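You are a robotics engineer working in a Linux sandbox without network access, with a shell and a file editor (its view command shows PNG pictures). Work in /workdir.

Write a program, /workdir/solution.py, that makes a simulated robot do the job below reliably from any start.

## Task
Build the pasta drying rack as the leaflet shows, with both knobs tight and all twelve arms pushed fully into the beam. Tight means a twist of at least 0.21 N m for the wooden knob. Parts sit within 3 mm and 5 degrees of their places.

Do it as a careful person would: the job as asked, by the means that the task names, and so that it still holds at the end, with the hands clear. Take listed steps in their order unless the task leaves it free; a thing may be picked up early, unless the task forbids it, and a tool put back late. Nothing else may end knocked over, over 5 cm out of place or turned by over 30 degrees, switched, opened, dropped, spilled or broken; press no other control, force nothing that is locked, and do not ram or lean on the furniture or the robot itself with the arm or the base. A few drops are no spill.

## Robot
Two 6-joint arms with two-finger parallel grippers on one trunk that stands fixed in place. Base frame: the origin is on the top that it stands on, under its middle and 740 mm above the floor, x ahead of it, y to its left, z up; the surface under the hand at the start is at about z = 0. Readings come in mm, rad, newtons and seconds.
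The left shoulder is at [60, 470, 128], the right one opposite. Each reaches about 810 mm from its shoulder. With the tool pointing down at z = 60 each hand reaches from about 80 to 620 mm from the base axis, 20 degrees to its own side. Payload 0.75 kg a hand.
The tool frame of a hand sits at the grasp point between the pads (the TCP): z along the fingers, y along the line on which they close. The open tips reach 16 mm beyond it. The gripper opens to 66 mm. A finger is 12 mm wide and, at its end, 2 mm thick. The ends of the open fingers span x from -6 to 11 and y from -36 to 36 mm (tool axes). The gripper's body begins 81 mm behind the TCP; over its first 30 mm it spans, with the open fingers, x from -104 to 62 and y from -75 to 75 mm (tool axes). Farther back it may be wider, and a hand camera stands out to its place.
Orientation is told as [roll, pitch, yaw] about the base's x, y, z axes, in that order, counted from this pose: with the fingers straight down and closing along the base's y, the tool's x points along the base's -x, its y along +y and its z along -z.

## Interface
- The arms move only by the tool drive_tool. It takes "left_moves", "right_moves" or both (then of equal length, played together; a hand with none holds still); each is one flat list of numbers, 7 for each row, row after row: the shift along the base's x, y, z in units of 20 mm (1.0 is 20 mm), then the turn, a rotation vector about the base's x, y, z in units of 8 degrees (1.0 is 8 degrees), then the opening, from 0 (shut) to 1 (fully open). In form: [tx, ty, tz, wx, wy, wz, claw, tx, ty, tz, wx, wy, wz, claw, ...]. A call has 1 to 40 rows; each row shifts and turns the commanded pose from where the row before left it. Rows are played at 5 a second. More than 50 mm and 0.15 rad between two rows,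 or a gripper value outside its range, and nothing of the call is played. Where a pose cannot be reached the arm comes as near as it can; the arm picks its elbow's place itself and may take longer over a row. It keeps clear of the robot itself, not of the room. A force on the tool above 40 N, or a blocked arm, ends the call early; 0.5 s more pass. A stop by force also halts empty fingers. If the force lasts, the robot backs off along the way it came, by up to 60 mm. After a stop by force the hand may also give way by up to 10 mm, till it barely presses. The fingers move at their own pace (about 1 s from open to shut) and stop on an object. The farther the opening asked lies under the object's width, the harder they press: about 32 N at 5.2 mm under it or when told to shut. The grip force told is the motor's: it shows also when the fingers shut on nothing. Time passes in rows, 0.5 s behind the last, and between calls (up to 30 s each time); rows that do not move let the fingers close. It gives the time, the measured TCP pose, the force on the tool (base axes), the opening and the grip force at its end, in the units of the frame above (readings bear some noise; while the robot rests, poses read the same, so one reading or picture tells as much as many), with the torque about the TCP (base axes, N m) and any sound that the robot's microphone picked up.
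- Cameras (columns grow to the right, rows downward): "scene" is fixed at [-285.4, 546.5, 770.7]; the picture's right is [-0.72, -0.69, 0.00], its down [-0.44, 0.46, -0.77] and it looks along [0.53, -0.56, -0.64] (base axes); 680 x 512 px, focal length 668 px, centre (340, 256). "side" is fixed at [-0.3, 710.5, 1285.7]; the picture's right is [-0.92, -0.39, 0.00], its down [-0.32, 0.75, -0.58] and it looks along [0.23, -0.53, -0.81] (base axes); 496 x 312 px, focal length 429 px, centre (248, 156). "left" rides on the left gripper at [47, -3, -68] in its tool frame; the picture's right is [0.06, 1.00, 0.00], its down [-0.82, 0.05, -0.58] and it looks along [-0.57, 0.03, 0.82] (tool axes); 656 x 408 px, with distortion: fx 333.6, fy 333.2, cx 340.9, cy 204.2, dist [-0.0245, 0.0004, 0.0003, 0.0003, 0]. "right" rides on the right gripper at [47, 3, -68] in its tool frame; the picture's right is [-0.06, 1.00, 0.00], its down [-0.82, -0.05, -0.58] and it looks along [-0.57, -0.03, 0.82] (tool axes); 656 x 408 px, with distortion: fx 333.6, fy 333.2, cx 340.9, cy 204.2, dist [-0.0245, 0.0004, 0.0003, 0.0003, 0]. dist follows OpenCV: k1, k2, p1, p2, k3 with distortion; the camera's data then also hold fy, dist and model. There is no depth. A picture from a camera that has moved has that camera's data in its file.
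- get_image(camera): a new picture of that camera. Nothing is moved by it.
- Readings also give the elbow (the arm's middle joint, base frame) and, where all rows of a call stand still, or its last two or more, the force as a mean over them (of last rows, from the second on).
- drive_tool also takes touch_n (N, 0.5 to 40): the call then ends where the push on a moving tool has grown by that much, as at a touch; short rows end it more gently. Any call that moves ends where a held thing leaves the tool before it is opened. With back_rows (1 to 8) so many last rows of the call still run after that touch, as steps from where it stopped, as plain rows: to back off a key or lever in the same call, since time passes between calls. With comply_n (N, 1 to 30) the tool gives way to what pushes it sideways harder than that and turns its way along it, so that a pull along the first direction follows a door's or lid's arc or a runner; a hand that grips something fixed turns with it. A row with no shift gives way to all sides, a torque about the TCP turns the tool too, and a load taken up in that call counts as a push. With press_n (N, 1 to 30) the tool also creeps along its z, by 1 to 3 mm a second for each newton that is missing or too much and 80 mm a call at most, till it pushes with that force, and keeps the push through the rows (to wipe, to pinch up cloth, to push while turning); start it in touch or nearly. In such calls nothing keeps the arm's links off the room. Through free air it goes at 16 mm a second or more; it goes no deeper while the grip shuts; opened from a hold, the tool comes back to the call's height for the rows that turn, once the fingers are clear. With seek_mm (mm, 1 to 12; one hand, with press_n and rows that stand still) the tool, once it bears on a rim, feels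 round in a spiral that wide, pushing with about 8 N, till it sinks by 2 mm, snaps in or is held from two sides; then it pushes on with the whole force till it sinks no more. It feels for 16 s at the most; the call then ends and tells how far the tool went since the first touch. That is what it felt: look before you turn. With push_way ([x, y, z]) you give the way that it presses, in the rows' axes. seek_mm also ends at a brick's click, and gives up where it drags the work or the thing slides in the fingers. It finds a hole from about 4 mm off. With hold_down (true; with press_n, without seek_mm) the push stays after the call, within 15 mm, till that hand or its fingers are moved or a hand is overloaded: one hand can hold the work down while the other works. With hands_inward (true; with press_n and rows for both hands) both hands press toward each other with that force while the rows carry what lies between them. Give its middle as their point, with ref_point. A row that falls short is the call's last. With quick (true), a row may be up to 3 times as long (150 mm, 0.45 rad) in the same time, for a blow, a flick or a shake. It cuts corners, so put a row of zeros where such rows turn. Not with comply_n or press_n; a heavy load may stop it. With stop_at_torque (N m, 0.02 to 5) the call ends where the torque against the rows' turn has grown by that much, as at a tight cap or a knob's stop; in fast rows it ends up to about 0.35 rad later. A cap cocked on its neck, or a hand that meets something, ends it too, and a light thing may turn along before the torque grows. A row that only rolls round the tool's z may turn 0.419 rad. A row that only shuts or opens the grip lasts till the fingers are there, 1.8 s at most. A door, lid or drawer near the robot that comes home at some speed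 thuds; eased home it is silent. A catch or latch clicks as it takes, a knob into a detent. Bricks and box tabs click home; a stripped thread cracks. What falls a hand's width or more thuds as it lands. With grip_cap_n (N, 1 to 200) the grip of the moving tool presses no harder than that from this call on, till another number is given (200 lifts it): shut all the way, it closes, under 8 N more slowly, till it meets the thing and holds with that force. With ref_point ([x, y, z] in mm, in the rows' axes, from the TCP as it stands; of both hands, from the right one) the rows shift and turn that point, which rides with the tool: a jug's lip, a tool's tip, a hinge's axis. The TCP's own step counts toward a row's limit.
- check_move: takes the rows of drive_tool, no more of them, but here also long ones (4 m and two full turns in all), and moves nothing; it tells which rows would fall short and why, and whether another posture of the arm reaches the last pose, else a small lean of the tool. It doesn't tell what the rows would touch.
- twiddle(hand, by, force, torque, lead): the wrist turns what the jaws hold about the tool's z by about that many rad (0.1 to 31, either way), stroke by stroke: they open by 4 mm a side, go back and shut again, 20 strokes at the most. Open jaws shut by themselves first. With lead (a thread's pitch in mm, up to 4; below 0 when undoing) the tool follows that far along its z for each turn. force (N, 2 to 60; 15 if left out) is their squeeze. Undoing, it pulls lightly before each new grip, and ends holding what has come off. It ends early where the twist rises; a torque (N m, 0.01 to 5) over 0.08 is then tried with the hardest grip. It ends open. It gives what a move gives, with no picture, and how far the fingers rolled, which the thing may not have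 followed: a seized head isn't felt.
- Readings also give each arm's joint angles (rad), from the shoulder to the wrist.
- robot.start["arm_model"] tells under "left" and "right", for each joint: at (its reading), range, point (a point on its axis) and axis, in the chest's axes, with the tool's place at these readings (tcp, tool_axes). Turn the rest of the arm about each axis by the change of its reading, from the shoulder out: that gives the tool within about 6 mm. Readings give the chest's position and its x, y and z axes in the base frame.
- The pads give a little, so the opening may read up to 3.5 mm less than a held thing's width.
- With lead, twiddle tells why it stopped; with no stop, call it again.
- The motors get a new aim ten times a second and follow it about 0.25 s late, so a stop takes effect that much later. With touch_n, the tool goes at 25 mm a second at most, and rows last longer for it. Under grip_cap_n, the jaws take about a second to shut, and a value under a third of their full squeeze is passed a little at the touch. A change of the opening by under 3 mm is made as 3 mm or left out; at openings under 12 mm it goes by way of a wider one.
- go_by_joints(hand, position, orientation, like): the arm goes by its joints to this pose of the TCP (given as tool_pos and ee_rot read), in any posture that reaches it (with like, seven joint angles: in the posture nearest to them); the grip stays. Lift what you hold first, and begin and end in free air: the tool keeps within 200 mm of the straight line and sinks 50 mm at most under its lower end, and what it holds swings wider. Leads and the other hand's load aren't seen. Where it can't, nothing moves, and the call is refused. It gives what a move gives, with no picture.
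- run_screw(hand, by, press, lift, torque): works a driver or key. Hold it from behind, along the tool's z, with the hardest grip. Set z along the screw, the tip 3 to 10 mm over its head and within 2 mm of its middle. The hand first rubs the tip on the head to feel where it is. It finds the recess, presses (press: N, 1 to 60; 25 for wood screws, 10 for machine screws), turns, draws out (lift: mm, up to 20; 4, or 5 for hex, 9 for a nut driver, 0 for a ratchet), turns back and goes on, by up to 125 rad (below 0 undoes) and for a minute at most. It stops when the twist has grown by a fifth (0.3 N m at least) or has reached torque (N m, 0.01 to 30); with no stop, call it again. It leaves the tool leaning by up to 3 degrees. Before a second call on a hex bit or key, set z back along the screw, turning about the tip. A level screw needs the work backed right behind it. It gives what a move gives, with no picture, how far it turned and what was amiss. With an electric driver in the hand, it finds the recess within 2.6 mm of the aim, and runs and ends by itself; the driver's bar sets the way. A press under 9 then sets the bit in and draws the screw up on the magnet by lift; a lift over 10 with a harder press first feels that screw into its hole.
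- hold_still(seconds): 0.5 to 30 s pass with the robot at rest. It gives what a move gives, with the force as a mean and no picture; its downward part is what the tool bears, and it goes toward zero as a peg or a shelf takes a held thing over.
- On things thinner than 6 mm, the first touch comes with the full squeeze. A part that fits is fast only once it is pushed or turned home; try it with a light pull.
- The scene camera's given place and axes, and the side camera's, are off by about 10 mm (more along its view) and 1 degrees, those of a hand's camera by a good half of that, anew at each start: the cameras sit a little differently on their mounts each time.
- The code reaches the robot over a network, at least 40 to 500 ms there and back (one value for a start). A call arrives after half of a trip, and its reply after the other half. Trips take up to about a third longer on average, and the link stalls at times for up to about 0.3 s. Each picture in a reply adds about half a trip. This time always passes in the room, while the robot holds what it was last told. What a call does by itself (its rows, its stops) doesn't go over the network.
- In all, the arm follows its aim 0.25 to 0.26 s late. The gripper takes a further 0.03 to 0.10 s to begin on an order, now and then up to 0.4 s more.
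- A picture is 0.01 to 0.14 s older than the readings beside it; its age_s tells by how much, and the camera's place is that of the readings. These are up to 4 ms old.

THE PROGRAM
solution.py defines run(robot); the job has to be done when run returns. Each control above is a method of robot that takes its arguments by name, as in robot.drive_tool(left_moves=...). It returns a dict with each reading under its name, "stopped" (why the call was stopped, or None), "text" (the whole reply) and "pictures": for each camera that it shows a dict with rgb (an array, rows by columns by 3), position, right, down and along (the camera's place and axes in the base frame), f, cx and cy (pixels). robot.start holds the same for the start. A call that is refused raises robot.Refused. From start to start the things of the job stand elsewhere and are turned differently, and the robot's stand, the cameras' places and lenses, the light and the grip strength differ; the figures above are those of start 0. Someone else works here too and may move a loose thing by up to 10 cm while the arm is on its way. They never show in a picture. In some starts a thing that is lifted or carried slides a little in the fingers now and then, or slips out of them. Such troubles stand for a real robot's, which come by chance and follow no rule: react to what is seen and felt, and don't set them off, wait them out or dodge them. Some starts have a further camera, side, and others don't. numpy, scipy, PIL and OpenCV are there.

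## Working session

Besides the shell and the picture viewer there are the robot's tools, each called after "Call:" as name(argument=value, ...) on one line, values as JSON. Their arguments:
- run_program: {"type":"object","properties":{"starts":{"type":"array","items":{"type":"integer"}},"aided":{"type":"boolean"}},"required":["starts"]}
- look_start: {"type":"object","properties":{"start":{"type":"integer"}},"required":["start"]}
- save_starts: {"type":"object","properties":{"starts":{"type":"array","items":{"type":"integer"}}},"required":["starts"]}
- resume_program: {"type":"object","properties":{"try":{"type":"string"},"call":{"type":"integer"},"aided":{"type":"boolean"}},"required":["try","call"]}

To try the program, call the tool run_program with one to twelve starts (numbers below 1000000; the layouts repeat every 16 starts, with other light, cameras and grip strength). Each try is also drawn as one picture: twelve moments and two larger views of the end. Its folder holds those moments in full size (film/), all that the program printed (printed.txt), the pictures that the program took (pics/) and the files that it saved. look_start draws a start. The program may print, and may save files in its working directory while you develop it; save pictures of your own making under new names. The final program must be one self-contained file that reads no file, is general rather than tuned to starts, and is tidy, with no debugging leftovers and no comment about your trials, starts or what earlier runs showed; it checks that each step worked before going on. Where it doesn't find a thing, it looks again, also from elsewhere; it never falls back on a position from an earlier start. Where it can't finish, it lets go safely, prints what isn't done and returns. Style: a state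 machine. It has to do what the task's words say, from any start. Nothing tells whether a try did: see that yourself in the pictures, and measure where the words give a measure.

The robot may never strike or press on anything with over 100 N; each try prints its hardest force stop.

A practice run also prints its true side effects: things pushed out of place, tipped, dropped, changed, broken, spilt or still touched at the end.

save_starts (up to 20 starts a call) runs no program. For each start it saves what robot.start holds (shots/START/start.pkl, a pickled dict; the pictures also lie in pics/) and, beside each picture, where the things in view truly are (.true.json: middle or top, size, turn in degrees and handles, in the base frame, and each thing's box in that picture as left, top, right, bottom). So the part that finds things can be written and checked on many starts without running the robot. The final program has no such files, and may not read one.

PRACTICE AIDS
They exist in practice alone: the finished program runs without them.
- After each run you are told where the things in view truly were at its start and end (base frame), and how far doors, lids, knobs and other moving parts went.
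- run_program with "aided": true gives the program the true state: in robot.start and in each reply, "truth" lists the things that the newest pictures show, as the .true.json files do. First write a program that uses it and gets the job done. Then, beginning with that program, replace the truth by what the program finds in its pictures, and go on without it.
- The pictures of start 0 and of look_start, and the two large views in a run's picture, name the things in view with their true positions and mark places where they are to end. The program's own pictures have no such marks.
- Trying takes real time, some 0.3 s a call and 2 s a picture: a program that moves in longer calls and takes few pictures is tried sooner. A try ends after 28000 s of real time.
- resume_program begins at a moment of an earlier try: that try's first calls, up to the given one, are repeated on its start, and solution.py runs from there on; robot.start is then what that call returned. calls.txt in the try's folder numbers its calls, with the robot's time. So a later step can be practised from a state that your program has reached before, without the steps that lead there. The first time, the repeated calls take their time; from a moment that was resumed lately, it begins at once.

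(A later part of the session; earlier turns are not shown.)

Call:
run_program(starts=[68,69,70,71,72,73,74,75,76,77,78,79])

```text
start 68: the program ran to its end; ended at 1602 s after 1080 calls; force stops 0; side effects: none; picture: runs/051_start68/film.png
truly, at the start (base frame, mm): rack base middle [386.0, -146.0, 15.0], turned -91.0 degrees; cross foot middle [216.0, -222.0, 15.0], turned 88.0 degrees; rack post middle [316.0, -27.0, 15.0], turned -90.0 degrees; cross foot middle [389.0, -346.0, 15.0], turned 32.0 degrees; rack post middle [382.0, -234.0, 15.0], turned -87.0 degrees; rack beam middle [221.0, 88.0, 13.0], turned -108.0 degrees; drying arm middle [298.0, 244.0, 19.0], turned -90.0 degrees; drying arm middle [338.0, 244.0, 19.0], turned -90.0 degrees; drying arm middle [378.0, 244.0, 19.0], turned -90.0 degrees; drying arm middle [418.0, 244.0, 19.0], turned -90.0 degrees; drying arm middle [458.0, 244.0, 19.0], turned -90.0 degrees; drying arm middle [498.0, 244.0, 19.0], turned -90.0 degrees; drying arm middle [254.0, -571.0, 19.0], turned -77.0 degrees; drying arm middle [293.0, -562.0, 19.0], turned -77.0 degrees; drying arm middle [332.0, -553.0, 19.0], turned -77.0 degrees; drying arm middle [371.0, -544.0, 19.0], turned -77.0 degrees
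truly, at the end (base frame, mm): rack base middle [238.0, -84.0, 15.0], turned -83.0 degrees; cross foot middle [134.0, -96.0, 15.0], turned 97.0 degrees; rack post middle [192.0, -89.0, 139.0], turned -83.0 degrees; cross foot middle [342.0, -72.0, 15.0], turned -83.0 degrees; rack post middle [283.0, -79.0, 139.0], turned 7.0 degrees; rack beam middle [238.0, -84.0, 243.0], turned -83.0 degrees; drying arm middle [297.0, 1.0, 239.0], turned -83.0 degrees; drying arm middle [205.0, -11.0, 239.0], turned -83.0 degrees; drying arm middle [159.0, -16.0, 239.0], turned -83.0 degrees; drying arm middle [114.0, -21.0, 239.0], turned -83.0 degrees; drying arm middle [251.0, -5.0, 239.0], turned 97.0 degrees; drying arm middle [344.0, 6.0, 239.0], turned 96.0 degrees; drying arm middle [362.0, -147.0, 239.0], turned 97.0 degrees; drying arm middle [315.0, -153.0, 239.0], turned 96.0 degrees; drying arm middle [270.0, -158.0, 239.0], turned 97.0 degrees; drying arm middle [225.0, -164.0, 239.0], turned 97.0 degrees
The rack is built.
[] mends 0
calls 1080 real 2039 s, cpu 161 s

start 69: the program ran to its end; ended at 1972 s after 1138 calls; force stops 0; side effects: none; picture: runs/051_start69/film.png
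truly, at the start (base frame, mm): rack base middle [253.0, -182.0, 15.0], turned 87.0 degrees; cross foot middle [137.0, -57.0, 15.0], turned -178.0 degrees; rack post middle [367.0, -66.0, 15.0], turned -95.0 degrees; cross foot middle [296.0, -375.0, 15.0], turned 173.0 degrees; rack post middle [315.0, -305.0, 15.0], turned -85.0 degrees; rack beam middle [371.0, 89.0, 13.0], turned -96.0 degrees; drying arm middle [287.0, 218.0, 19.0], turned -91.0 degrees; drying arm middle [327.0, 218.0, 19.0], turned -91.0 degrees; drying arm middle [367.0, 217.0, 19.0], turned -91.0 degrees; drying arm middle [407.0, 216.0, 19.0], turned -91.0 degrees; drying arm middle [447.0, 215.0, 19.0], turned -91.0 degrees; drying arm middle [487.0, 214.0, 19.0], turned -91.0 degrees; drying arm middle [275.0, -533.0, 19.0], turned -91.0 degrees; drying arm middle [315.0, -534.0, 19.0], turned -91.0 degrees; drying arm middle [355.0, -535.0, 19.0], turned -91.0 degrees; drying arm middle [395.0, -536.0, 19.0], turned -91.0 degrees
truly, at the end (base frame, mm): rack base middle [238.0, -83.0, 15.0], turned 95.0 degrees; cross foot middle [343.0, -74.0, 15.0], turned -85.0 degrees; rack post middle [192.0, -87.0, 139.0], turned -85.0 degrees; cross foot middle [133.0, -92.0, 15.0], turned -85.0 degrees; rack post middle [283.0, -79.0, 139.0], turned 5.0 degrees; rack beam middle [238.0, -84.0, 243.0], turned 95.0 degrees; drying arm middle [346.0, 4.0, 239.0], turned -86.0 degrees; drying arm middle [300.0, 0.0, 239.0], turned -85.0 degrees; drying arm middle [254.0, -4.0, 239.0], turned -85.0 degrees; drying arm middle [209.0, -9.0, 239.0], turned -86.0 degrees; drying arm middle [162.0, -13.0, 239.0], turned -85.0 degrees; drying arm middle [117.0, -17.0, 239.0], turned -85.0 degrees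; drying arm middle [362.0, -150.0, 239.0], turned 97.0 degrees; drying arm middle [315.0, -154.0, 239.0], turned 96.0 degrees; drying arm middle [267.0, -158.0, 239.0], turned 95.0 degrees; drying arm middle [223.0, -162.0, 239.0], turned 96.0 degrees
The rack is built.
[] mends 0
calls 1138 real 2437 s, cpu 176 s

start 70: the program ran to its end; ended at 2069 s after 1273 calls; force stops 1, the hardest at 44 N; side effects: none; picture: runs/051_start70/film.png
truly, at the start (base frame, mm): rack base middle [363.0, -162.0, 15.0], turned -82.0 degrees; cross foot middle [583.0, 211.0, 15.0], turned 84.0 degrees; rack post middle [314.0, -27.0, 15.0], turned -109.0 degrees; cross foot middle [398.0, -340.0, 15.0], turned -177.0 degrees; rack post middle [317.0, -272.0, 15.0], turned -93.0 degrees; rack beam middle [128.0, 135.0, 13.0], turned -174.0 degrees; drying arm middle [282.0, 164.0, 19.0], turned -84.0 degrees; drying arm middle [322.0, 168.0, 19.0], turned -84.0 degrees; drying arm middle [362.0, 172.0, 19.0], turned -84.0 degrees; drying arm middle [401.0, 176.0, 19.0], turned -84.0 degrees; drying arm middle [441.0, 180.0, 19.0], turned -84.0 degrees; drying arm middle [481.0, 184.0, 19.0], turned -84.0 degrees; drying arm middle [346.0, -502.0, 19.0], turned -99.0 degrees; drying arm middle [385.0, -508.0, 19.0], turned -99.0 degrees; drying arm middle [425.0, -514.0, 19.0], turned -99.0 degrees; drying arm middle [464.0, -520.0, 19.0], turned -99.0 degrees
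truly, at the end (base frame, mm): rack base middle [232.0, -94.0, 15.0], turned -83.0 degrees; cross foot middle [128.0, -107.0, 15.0], turned 97.0 degrees; rack post middle [277.0, -87.0, 139.0], turned 7.0 degrees; cross foot middle [337.0, -80.0, 15.0], turned 97.0 degrees; rack post middle [187.0, -100.0, 139.0], turned -83.0 degrees; rack beam middle [233.0, -94.0, 243.0], turned 98.0 degrees; drying arm middle [336.0, -1.0, 239.0], turned -83.0 degrees; drying arm middle [291.0, -8.0, 239.0], turned -82.0 degrees; drying arm middle [245.0, -15.0, 239.0], turned -82.0 degrees; drying arm middle [199.0, -21.0, 239.0], turned -82.0 degrees; drying arm middle [154.0, -27.0, 239.0], turned -82.0 degrees; drying arm middle [107.0, -34.0, 239.0], turned -81.0 degrees; drying arm middle [267.0, -167.0, 239.0], turned 98.0 degrees; drying arm middle [221.0, -174.0, 239.0], turned 98.0 degrees; drying arm middle [173.0, -181.0, 239.0], turned 96.0 degrees; drying arm middle [129.0, -187.0, 239.0], turned 98.0 degrees
Given up, since a part is nowhere to be seen: arm. Not fitted: 1 x arm.
[(1, 'stopped in row 14 (right hand): the force on the t'), (17, 'the arm is not in its seat'), (18, 'a part is nowhere to be seen: arm'), (18, 'a part is nowhere to be seen: arm'), (18, 'a part is nowhere to be seen: arm'), (18, 'a part is nowhere to be seen: arm')] mends 0
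calls 1273 real 2483 s, cpu 216 s

start 71: the program ran to its end; ended at 1755 s after 1092 calls; force stops 0; side effects: none; picture: runs/051_start71/film.png
truly, at the start (base frame, mm): rack base middle [299.0, -156.0, 15.0], turned -107.0 degrees; cross foot middle [132.0, 234.0, 15.0], turned -123.0 degrees; rack post middle [379.0, -46.0, 15.0], turned -88.0 degrees; cross foot middle [222.0, -358.0, 15.0], turned 178.0 degrees; rack post middle [340.0, -268.0, 15.0], turned -87.0 degrees; rack beam middle [624.0, 205.0, 13.0], turned -5.0 degrees; drying arm middle [257.0, 189.0, 19.0], turned -92.0 degrees; drying arm middle [297.0, 187.0, 19.0], turned -92.0 degrees; drying arm middle [337.0, 186.0, 19.0], turned -92.0 degrees; drying arm middle [377.0, 184.0, 19.0], turned -92.0 degrees; drying arm middle [417.0, 182.0, 19.0], turned -92.0 degrees; drying arm middle [457.0, 181.0, 19.0], turned -92.0 degrees; drying arm middle [231.0, -476.0, 19.0], turned -111.0 degrees; drying arm middle [268.0, -491.0, 19.0], turned -111.0 degrees; drying arm middle [305.0, -505.0, 19.0], turned -111.0 degrees; drying arm middle [343.0, -519.0, 19.0], turned -111.0 degrees
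truly, at the end (base frame, mm): rack base middle [232.0, -92.0, 15.0], turned -86.0 degrees; cross foot middle [128.0, -99.0, 15.0], turned 94.0 degrees; rack post middle [186.0, -95.0, 139.0], turned -177.0 degrees; cross foot middle [337.0, -85.0, 15.0], turned -86.0 degrees; rack post middle [278.0, -89.0, 139.0], turned 4.0 degrees; rack beam middle [232.0, -93.0, 243.0], turned -86.0 degrees; drying arm middle [346.0, -8.0, 239.0], turned -89.0 degrees; drying arm middle [296.0, -11.0, 239.0], turned -86.0 degrees; drying arm middle [251.0, -14.0, 239.0], turned -87.0 degrees; drying arm middle [205.0, -17.0, 239.0], turned -87.0 degrees; drying arm middle [159.0, -21.0, 239.0], turned -86.0 degrees; drying arm middle [113.0, -23.0, 239.0], turned -86.0 degrees; drying arm middle [353.0, -162.0, 240.0], turned -85.0 degrees; drying arm middle [306.0, -165.0, 239.0], turned 94.0 degrees; drying arm middle [260.0, -168.0, 239.0], turned 94.0 degrees; drying arm middle [214.0, -171.0, 239.0], turned 93.0 degrees
The rack is built.
[(3, 'the post is not where it was')] mends 0
calls 1092 real 2184 s, cpu 176 s

start 72: the program ran to its end; ended at 1923 s after 1114 calls; force stops 0; side effects: none; picture: runs/051_start72/film.png
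truly, at the start (base frame, mm): rack base middle [202.0, -143.0, 15.0], turned -98.0 degrees; cross foot middle [399.0, -144.0, 15.0], turned -109.0 degrees; rack post middle [329.0, -2.0, 15.0], turned -90.0 degrees; cross foot middle [381.0, -386.0, 15.0], turned -22.0 degrees; rack post middle [315.0, -271.0, 15.0], turned -89.0 degrees; rack beam middle [287.0, 68.0, 13.0], turned 97.0 degrees; drying arm middle [169.0, 235.0, 19.0], turned -85.0 degrees; drying arm middle [209.0, 238.0, 19.0], turned -85.0 degrees; drying arm middle [249.0, 241.0, 19.0], turned -85.0 degrees; drying arm middle [288.0, 245.0, 19.0], turned -85.0 degrees; drying arm middle [328.0, 248.0, 19.0], turned -85.0 degrees; drying arm middle [368.0, 252.0, 19.0], turned -85.0 degrees; drying arm middle [202.0, -530.0, 19.0], turned -94.0 degrees; drying arm middle [242.0, -533.0, 19.0], turned -94.0 degrees; drying arm middle [282.0, -535.0, 19.0], turned -94.0 degrees; drying arm middle [322.0, -538.0, 19.0], turned -94.0 degrees
truly, at the end (base frame, mm): rack base middle [230.0, -86.0, 15.0], turned -87.0 degrees; cross foot middle [125.0, -92.0, 15.0], turned -87.0 degrees; rack post middle [275.0, -83.0, 139.0], turned 93.0 degrees; cross foot middle [335.0, -80.0, 15.0], turned 93.0 degrees; rack post middle [184.0, -88.0, 139.0], turned -87.0 degrees; rack beam middle [229.0, -86.0, 243.0], turned 94.0 degrees; drying arm middle [338.0, -1.0, 239.0], turned -86.0 degrees; drying arm middle [293.0, -4.0, 239.0], turned -87.0 degrees; drying arm middle [246.0, -8.0, 239.0], turned -86.0 degrees; drying arm middle [201.0, -11.0, 239.0], turned -86.0 degrees; drying arm middle [155.0, -14.0, 239.0], turned -86.0 degrees; drying arm middle [110.0, -17.0, 239.0], turned -86.0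 degrees; drying arm middle [350.0, -155.0, 239.0], turned 94.0 degrees; drying arm middle [304.0, -158.0, 239.0], turned 95.0 degrees; drying arm middle [258.0, -162.0, 239.0], turned 94.0 degrees; drying arm middle [213.0, -165.0, 239.0], turned 95.0 degrees
The rack is built.
[(2, 'stopped in row 12 (left hand): the held thing left')] mends 0
calls 1114 real 2478 s, cpu 166 s

start 73: the program ran to its end; ended at 602 s after 303 calls; force stops 0; side effects: none; picture: runs/051_start73/film.png
truly, at the start (base frame, mm): rack base middle [375.0, -184.0, 15.0], turned -85.0 degrees; cross foot middle [346.0, 25.0, 15.0], turned -4.0 degrees; rack post middle [362.0, -64.0, 15.0], turned -84.0 degrees; cross foot middle [291.0, -345.0, 15.0], turned 177.0 degrees; rack post middle [341.0, -280.0, 15.0], turned -85.0 degrees; rack beam middle [149.0, 96.0, 13.0], turned -164.0 degrees; drying arm middle [312.0, 236.0, 19.0], turned -85.0 degrees; drying arm middle [352.0, 239.0, 19.0], turned -85.0 degrees; drying arm middle [392.0, 243.0, 19.0], turned -85.0 degrees; drying arm middle [432.0, 246.0, 19.0], turned -85.0 degrees; drying arm middle [472.0, 250.0, 19.0], turned -85.0 degrees; drying arm middle [512.0, 253.0, 19.0], turned -85.0 degrees; drying arm middle [284.0, -480.0, 19.0], turned -119.0 degrees; drying arm middle [319.0, -499.0, 19.0], turned -119.0 degrees; drying arm middle [354.0, -518.0, 19.0], turned -119.0 degrees; drying arm middle [389.0, -538.0, 19.0], turned -119.0 degrees
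truly, at the end (base frame, mm): rack base middle [375.0, -184.0, 15.0], turned -85.0 degrees; cross foot middle [346.0, 25.0, 15.0], turned -4.0 degrees; rack post middle [170.0, -138.0, 15.0], turned -146.0 degrees; cross foot middle [292.0, -341.0, 15.0], turned 174.0 degrees; rack post middle [340.0, -278.0, 15.0], turned -85.0 degrees; rack beam middle [149.0, 96.0, 13.0], turned -164.0 degrees; drying arm middle [312.0, 236.0, 19.0], turned -85.0 degrees; drying arm middle [352.0, 239.0, 19.0], turned -85.0 degrees; drying arm middle [392.0, 243.0, 19.0], turned -85.0 degrees; drying arm middle [432.0, 246.0, 19.0], turned -85.0 degrees; drying arm middle [472.0, 250.0, 19.0], turned -85.0 degrees; drying arm middle [512.0, 253.0, 19.0], turned -85.0 degrees; drying arm middle [284.0, -480.0, 19.0], turned -119.0 degrees; drying arm middle [319.0, -499.0, 19.0], turned -119.0 degrees; drying arm middle [354.0, -518.0, 19.0], turned -119.0 degrees; drying arm middle [389.0, -538.0, 19.0], turned -119.0 degrees
Given up, since the foot is not where it should be. Not fitted: 2 x foot, 2 x post, 1 x beam, 2 x knob, 12 x arm.
[(0, 'the foot is not where it should be'), (0, 'the foot is not where it should be'), (0, 'the foot is not where it should be'), (0, 'the foot is not where it should be')] mends 0
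calls 303 real 594 s, cpu 84 s

start 74: the program ran to its end; ended at 1948 s after 1140 calls; force stops 0; side effects: none; picture: runs/051_start74/film.png
truly, at the start (base frame, mm): rack base middle [388.0, -146.0, 15.0], turned -83.0 degrees; cross foot middle [149.0, -191.0, 15.0], turned -101.0 degrees; rack post middle [379.0, -52.0, 15.0], turned -90.0 degrees; cross foot middle [333.0, -446.0, 15.0], turned 8.0 degrees; rack post middle [376.0, -314.0, 15.0], turned -87.0 degrees; rack beam middle [263.0, 27.0, 13.0], turned -97.0 degrees; drying arm middle [362.0, 179.0, 19.0], turned -73.0 degrees; drying arm middle [400.0, 190.0, 19.0], turned -73.0 degrees; drying arm middle [439.0, 202.0, 19.0], turned -73.0 degrees; drying arm middle [477.0, 214.0, 19.0], turned -73.0 degrees; drying arm middle [515.0, 225.0, 19.0], turned -73.0 degrees; drying arm middle [553.0, 237.0, 19.0], turned -73.0 degrees; drying arm middle [196.0, -568.0, 19.0], turned -94.0 degrees; drying arm middle [236.0, -570.0, 19.0], turned -94.0 degrees; drying arm middle [276.0, -573.0, 19.0], turned -94.0 degrees; drying arm middle [316.0, -576.0, 19.0], turned -94.0 degrees
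truly, at the end (base frame, mm): rack base middle [234.0, -92.0, 15.0], turned -85.0 degrees; cross foot middle [339.0, -83.0, 15.0], turned 95.0 degrees; rack post middle [279.0, -88.0, 139.0], turned 4.0 degrees; cross foot middle [129.0, -101.0, 15.0], turned 95.0 degrees; rack post middle [188.0, -95.0, 139.0], turned -86.0 degrees; rack beam middle [235.0, -92.0, 243.0], turned -85.0 degrees; drying arm middle [296.0, -9.0, 239.0], turned -85.0 degrees; drying arm middle [249.0, -13.0, 239.0], turned -84.0 degrees; drying arm middle [204.0, -18.0, 239.0], turned -85.0 degrees; drying arm middle [158.0, -21.0, 239.0], turned -85.0 degrees; drying arm middle [113.0, -26.0, 239.0], turned -85.0 degrees; drying arm middle [343.0, -5.0, 239.0], turned -86.0 degrees; drying arm middle [356.0, -159.0, 239.0], turned 96.0 degrees; drying arm middle [312.0, -163.0, 239.0], turned 96.0 degrees; drying arm middle [264.0, -167.0, 239.0], turned 94.0 degrees; drying arm middle [219.0, -171.0, 239.0], turned 96.0 degrees
The rack is built.
[(6, 'the knob is not where it was')] mends 0
calls 1140 real 2406 s, cpu 167 s

start 75: the program ran to its end; ended at 1877 s after 1102 calls; force stops 0; side effects: none; picture: runs/051_start75/film.png
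truly, at the start (base frame, mm): rack base middle [385.0, -155.0, 15.0], turned -99.0 degrees; cross foot middle [404.0, 1.0, 15.0], turned 5.0 degrees; rack post middle [402.0, -58.0, 15.0], turned -89.0 degrees; cross foot middle [378.0, -393.0, 15.0], turned 178.0 degrees; rack post middle [346.0, -297.0, 15.0], turned -94.0 degrees; rack beam middle [374.0, 71.0, 13.0], turned -95.0 degrees; drying arm middle [356.0, 202.0, 19.0], turned -76.0 degrees; drying arm middle [394.0, 211.0, 19.0], turned -76.0 degrees; drying arm middle [433.0, 221.0, 19.0], turned -76.0 degrees; drying arm middle [472.0, 230.0, 19.0], turned -76.0 degrees; drying arm middle [511.0, 240.0, 19.0], turned -76.0 degrees; drying arm middle [550.0, 249.0, 19.0], turned -76.0 degrees; drying arm middle [225.0, -559.0, 19.0], turned -73.0 degrees; drying arm middle [263.0, -547.0, 19.0], turned -73.0 degrees; drying arm middle [302.0, -535.0, 19.0], turned -73.0 degrees; drying arm middle [340.0, -523.0, 19.0], turned -73.0 degrees
truly, at the end (base frame, mm): rack base middle [234.0, -86.0, 15.0], turned -85.0 degrees; cross foot middle [130.0, -96.0, 15.0], turned -84.0 degrees; rack post middle [188.0, -90.0, 139.0], turned -85.0 degrees; cross foot middle [339.0, -76.0, 15.0], turned -84.0 degrees; rack post middle [279.0, -82.0, 139.0], turned 5.0 degrees; rack beam middle [234.0, -87.0, 243.0], turned 96.0 degrees; drying arm middle [295.0, -3.0, 239.0], turned -84.0 degrees; drying arm middle [248.0, -8.0, 239.0], turned -84.0 degrees; drying arm middle [203.0, -12.0, 239.0], turned -84.0 degrees; drying arm middle [159.0, -16.0, 239.0], turned -85.0 degrees; drying arm middle [112.0, -21.0, 239.0], turned -84.0 degrees; drying arm middle [344.0, 2.0, 239.0], turned -87.0 degrees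; drying arm middle [356.0, -152.0, 240.0], turned -85.0 degrees; drying arm middle [265.0, -161.0, 239.0], turned 96.0 degrees; drying arm middle [310.0, -157.0, 239.0], turned -85.0 degrees; drying arm middle [220.0, -166.0, 239.0], turned -83.0 degrees
The rack is built.
[] mends 0
calls 1102 real 2310 s, cpu 161 s

start 76: the program ran to its end; ended at 2115 s after 1226 calls; force stops 0; side effects: none; picture: runs/051_start76/film.png
truly, at the start (base frame, mm): rack base middle [303.0, -198.0, 15.0], turned 107.0 degrees; cross foot middle [229.0, 72.0, 15.0], turned 23.0 degrees; rack post middle [341.0, -39.0, 15.0], turned -88.0 degrees; cross foot middle [272.0, -369.0, 15.0], turned 4.0 degrees; rack post middle [379.0, -308.0, 15.0], turned -90.0 degrees; rack beam middle [110.0, 93.0, 13.0], turned -2.0 degrees; drying arm middle [337.0, 229.0, 19.0], turned -100.0 degrees; drying arm middle [376.0, 221.0, 19.0], turned -100.0 degrees; drying arm middle [415.0, 214.0, 19.0], turned -100.0 degrees; drying arm middle [455.0, 207.0, 19.0], turned -100.0 degrees; drying arm middle [494.0, 200.0, 19.0], turned -100.0 degrees; drying arm middle [533.0, 193.0, 19.0], turned -100.0 degrees; drying arm middle [413.0, -527.0, 19.0], turned -98.0 degrees; drying arm middle [452.0, -533.0, 19.0], turned -98.0 degrees; drying arm middle [492.0, -538.0, 19.0], turned -98.0 degrees; drying arm middle [532.0, -544.0, 19.0], turned -98.0 degrees
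truly, at the end (base frame, mm): rack base middle [241.0, -92.0, 15.0], turned 95.0 degrees; cross foot middle [346.0, -82.0, 15.0], turned 95.0 degrees; rack post middle [195.0, -96.0, 139.0], turned 5.0 degrees; cross foot middle [136.0, -102.0, 15.0], turned 95.0 degrees; rack post middle [286.0, -87.0, 139.0], turned 5.0 degrees; rack beam middle [241.0, -93.0, 243.0], turned 96.0 degrees; drying arm middle [257.0, -13.0, 239.0], turned 95.0 degrees; drying arm middle [211.0, -18.0, 239.0], turned 95.0 degrees; drying arm middle [120.0, -27.0, 239.0], turned 95.0 degrees; drying arm middle [166.0, -22.0, 239.0], turned 95.0 degrees; drying arm middle [302.0, -9.0, 239.0], turned 95.0 degrees; drying arm middle [352.0, -4.0, 239.0], turned -88.0 degrees; drying arm middle [137.0, -180.0, 239.0], turned 98.0 degrees; drying arm middle [181.0, -176.0, 239.0], turned 96.0 degrees; drying arm middle [227.0, -171.0, 239.0], turned 97.0 degrees; drying arm middle [271.0, -167.0, 239.0], turned 96.0 degrees
The rack is built.
[(0, 'stopped in row 6 (right hand): the held thing left'), (1, 'the foot is not where it was'), (18, 'no hand can take the arm'), (18, 'a part is nowhere to be seen: arm'), (18, 'a part is nowhere to be seen: arm')] mends 0
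calls 1226 real 2635 s, cpu 219 s

start 77: the program ran to its end; ended at 2057 s after 1215 calls; force stops 0; side effects: none; picture: runs/051_start77/film.png
truly, at the start (base frame, mm): rack base middle [363.0, -169.0, 15.0], turned -87.0 degrees; cross foot middle [297.0, -1.0, 15.0], turned 174.0 degrees; rack post middle [373.0, -64.0, 15.0], turned -92.0 degrees; cross foot middle [353.0, -252.0, 15.0], turned 173.0 degrees; rack post middle [327.0, -332.0, 15.0], turned -100.0 degrees; rack beam middle [122.0, -64.0, 13.0], turned 174.0 degrees; drying arm middle [291.0, 161.0, 19.0], turned -74.0 degrees; drying arm middle [330.0, 172.0, 19.0], turned -74.0 degrees; drying arm middle [368.0, 182.0, 19.0], turned -74.0 degrees; drying arm middle [407.0, 193.0, 19.0], turned -74.0 degrees; drying arm middle [445.0, 204.0, 19.0], turned -74.0 degrees; drying arm middle [484.0, 215.0, 19.0], turned -74.0 degrees; drying arm middle [289.0, -607.0, 19.0], turned -86.0 degrees; drying arm middle [329.0, -604.0, 19.0], turned -86.0 degrees; drying arm middle [369.0, -602.0, 19.0], turned -86.0 degrees; drying arm middle [409.0, -599.0, 19.0], turned -86.0 degrees
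truly, at the end (base frame, mm): rack base middle [237.0, -86.0, 15.0], turned -85.0 degrees; cross foot middle [342.0, -77.0, 15.0], turned -85.0 degrees; rack post middle [192.0, -89.0, 139.0], turned -176.0 degrees; cross foot middle [133.0, -94.0, 15.0], turned 95.0 degrees; rack post middle [283.0, -81.0, 139.0], turned 5.0 degrees; rack beam middle [238.0, -86.0, 243.0], turned -84.0 degrees; drying arm middle [346.0, 3.0, 239.0], turned -85.0 degrees; drying arm middle [298.0, -2.0, 239.0], turned -84.0 degrees; drying arm middle [253.0, -7.0, 239.0], turned -84.0 degrees; drying arm middle [207.0, -11.0, 239.0], turned -84.0 degrees; drying arm middle [161.0, -16.0, 239.0], turned -84.0 degrees; drying arm middle [116.0, -20.0, 239.0], turned -84.0 degrees; drying arm middle [289.0, -607.0, 19.0], turned -86.0 degrees; drying arm middle [329.0, -604.0, 19.0], turned -86.0 degrees; drying arm middle [369.0, -602.0, 19.0], turned -86.0 degrees; drying arm middle [409.0, -599.0, 19.0], turned -86.0 degrees
Given up, since no hand can take the arm. Not fitted: 4 x arm.
[(3, 'the post is not where it was'), (13, 'no hand can take the arm'), (13, 'no hand can take the arm'), (13, 'no hand can take the arm'), (14, 'no hand can take the arm'), (14, 'no hand can take the arm'), (14, 'no hand can take the arm'), (14, 'no hand can take the arm'), (15, 'no hand can take the arm'), (15, 'the arm is not where it was'), (15, 'no hand can take the arm'), (15, 'no hand can take the arm')] mends 0
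calls 1215 real 2359 s, cpu 271 s

start 78: the program ran to its end; ended at 1985 s after 1240 calls; force stops 0; side effects: none; picture: runs/051_start78/film.png
truly, at the start (base frame, mm): rack base middle [316.0, -107.0, 15.0], turned 100.0 degrees; cross foot middle [282.0, 63.0, 15.0], turned -5.0 degrees; rack post middle [367.0, -6.0, 15.0], turned -91.0 degrees; cross foot middle [331.0, -337.0, 15.0], turned -3.0 degrees; rack post middle [379.0, -258.0, 15.0], turned -90.0 degrees; rack beam middle [301.0, 151.0, 13.0], turned 90.0 degrees; drying arm middle [262.0, 286.0, 19.0], turned -92.0 degrees; drying arm middle [302.0, 284.0, 19.0], turned -92.0 degrees; drying arm middle [342.0, 283.0, 19.0], turned -92.0 degrees; drying arm middle [382.0, 281.0, 19.0], turned -92.0 degrees; drying arm middle [422.0, 279.0, 19.0], turned -92.0 degrees; drying arm middle [462.0, 278.0, 19.0], turned -92.0 degrees; drying arm middle [253.0, -504.0, 19.0], turned -100.0 degrees; drying arm middle [292.0, -511.0, 19.0], turned -100.0 degrees; drying arm middle [332.0, -518.0, 19.0], turned -100.0 degrees; drying arm middle [371.0, -524.0, 19.0], turned -100.0 degrees
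truly, at the end (base frame, mm): rack base middle [235.0, -86.0, 15.0], turned 96.0 degrees; cross foot middle [131.0, -97.0, 15.0], turned -84.0 degrees; rack post middle [189.0, -91.0, 139.0], turned -84.0 degrees; cross foot middle [340.0, -75.0, 15.0], turned -84.0 degrees; rack post middle [280.0, -81.0, 139.0], turned 6.0 degrees; rack beam middle [235.0, -86.0, 243.0], turned -84.0 degrees; drying arm middle [341.0, 3.0, 239.0], turned 96.0 degrees; drying arm middle [249.0, -7.0, 239.0], turned 97.0 degrees; drying arm middle [295.0, -2.0, 239.0], turned 97.0 degrees; drying arm middle [203.0, -12.0, 239.0], turned 96.0 degrees; drying arm middle [112.0, -22.0, 239.0], turned 97.0 degrees; drying arm middle [158.0, -17.0, 239.0], turned 96.0 degrees; drying arm middle [359.0, -150.0, 239.0], turned 97.0 degrees; drying arm middle [314.0, -155.0, 239.0], turned 97.0 degrees; drying arm middle [267.0, -160.0, 239.0], turned 97.0 degrees; drying arm middle [221.0, -166.0, 239.0], turned 96.0 degrees
The rack is built.
[(2, 'the post is not where it was'), (10, 'the arm is not where it should be')] mends 0
calls 1240 real 2641 s, cpu 194 s

start 79: the program ran to its end; ended at 1871 s after 1088 calls; force stops 0; side effects: none; picture: runs/051_start79/film.png
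truly, at the start (base frame, mm): rack base middle [368.0, -148.0, 15.0], turned -95.0 degrees; cross foot middle [358.0, 1.0, 15.0], turned -1.0 degrees; rack post middle [383.0, -58.0, 15.0], turned -85.0 degrees; cross foot middle [118.0, -298.0, 15.0], turned 135.0 degrees; rack post middle [381.0, -309.0, 15.0], turned -101.0 degrees; rack beam middle [188.0, 91.0, 13.0], turned -4.0 degrees; drying arm middle [361.0, 143.0, 19.0], turned -62.0 degrees; drying arm middle [396.0, 161.0, 19.0], turned -62.0 degrees; drying arm middle [431.0, 180.0, 19.0], turned -62.0 degrees; drying arm middle [467.0, 199.0, 19.0], turned -62.0 degrees; drying arm middle [502.0, 218.0, 19.0], turned -62.0 degrees; drying arm middle [537.0, 236.0, 19.0], turned -62.0 degrees; drying arm middle [229.0, -513.0, 19.0], turned -76.0 degrees; drying arm middle [268.0, -503.0, 19.0], turned -76.0 degrees; drying arm middle [307.0, -493.0, 19.0], turned -76.0 degrees; drying arm middle [345.0, -483.0, 19.0], turned -76.0 degrees
truly, at the end (base frame, mm): rack base middle [232.0, -82.0, 15.0], turned -85.0 degrees; cross foot middle [337.0, -74.0, 15.0], turned 95.0 degrees; rack post middle [187.0, -85.0, 139.0], turned -86.0 degrees; cross foot middle [128.0, -90.0, 15.0], turned 95.0 degrees; rack post middle [278.0, -78.0, 139.0], turned 4.0 degrees; rack beam middle [233.0, -82.0, 243.0], turned 95.0 degrees; drying arm middle [341.0, 5.0, 239.0], turned -85.0 degrees; drying arm middle [295.0, 1.0, 239.0], turned -85.0 degrees; drying arm middle [248.0, -3.0, 239.0], turned -85.0 degrees; drying arm middle [204.0, -7.0, 239.0], turned -86.0 degrees; drying arm middle [158.0, -11.0, 239.0], turned -86.0 degrees; drying arm middle [111.0, -14.0, 239.0], turned -85.0 degrees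; drying arm middle [354.0, -149.0, 241.0], turned 95.0 degrees; drying arm middle [308.0, -153.0, 239.0], turned 95.0 degrees; drying arm middle [261.0, -157.0, 239.0], turned 94.0 degrees; drying arm middle [217.0, -161.0, 239.0], turned 96.0 degrees
The rack is built.
[] mends 0
calls 1088 real 2312 s, cpu 169 s
```

```bash
cd /workdir && grep -n -E "TROUBLE|STATE" runs/051_start73/notes.txt | head -50 | cut -c1-110; cat dev/g.sh
```

```text
1:0 STATE survey foot 0
133:22 STATE choose foot 0
134:22 STATE search foot 0
146:24 STATE choose foot 0
147:24 STATE search foot 0
160:26 STATE choose foot 0
161:26 STATE search foot 0
174:29 STATE choose foot 0
175:29 STATE search foot 0
187:31 STATE choose foot 0
188:31 STATE search foot 0
200:33 STATE choose foot 0
201:33 STATE search foot 0
212:35 STATE choose foot 0
213:35 STATE search foot 0
224:37 STATE choose foot 0
225:37 STATE search foot 0
236:39 STATE choose foot 0
237:39 STATE search foot 0
251:42 STATE choose foot 0
252:42 STATE fetch foot 0
282:52 STATE insert foot 0
296:56 TROUBLE the foot is not where it should be
297:56 STATE recover foot 0
337:69 STATE choose foot 0
338:69 STATE search foot 0
354:71 STATE choose foot 0
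355:71 STATE search foot 0
369:73 STATE choose foot 0
370:73 STATE search foot 0
383:75 STATE choose foot 0
384:75 STATE search foot 0
395:77 STATE choose foot 0
396:77 STATE search foot 0
408:80 STATE choose foot 0
409:80 STATE search foot 0
422:82 STATE choose foot 0
423:82 STATE fetch foot 0
449:92 STATE insert foot 0
462:96 TROUBLE the foot is not where it should be
463:96 STATE recover foot 0
507:111 STATE choose foot 0
508:111 STATE search foot 0
522:114 STATE choose foot 0
523:114 STATE set_aside foot 0
573:131 STATE choose foot 0
574:131 STATE fetch foot 0
597:140 STATE insert foot 0
609:144 TROUBLE the foot is not where it should be
610:144 STATE recover foot 0
#!/bin/bash
# g.sh RUN [from] [to] [pattern]
awk -v a=${2:-0} -v b=${3:-99999} '$1+0>=a && $1+0<=b' /workdir/runs/$1/notes.txt | grep -E "${4:-STATE|FOUND \[|ENTER|SHORT|RELEASED|CHECK|bear|stopped|seen|MISSING|TROUBLE}" | cut -c1-${W:-130}
```

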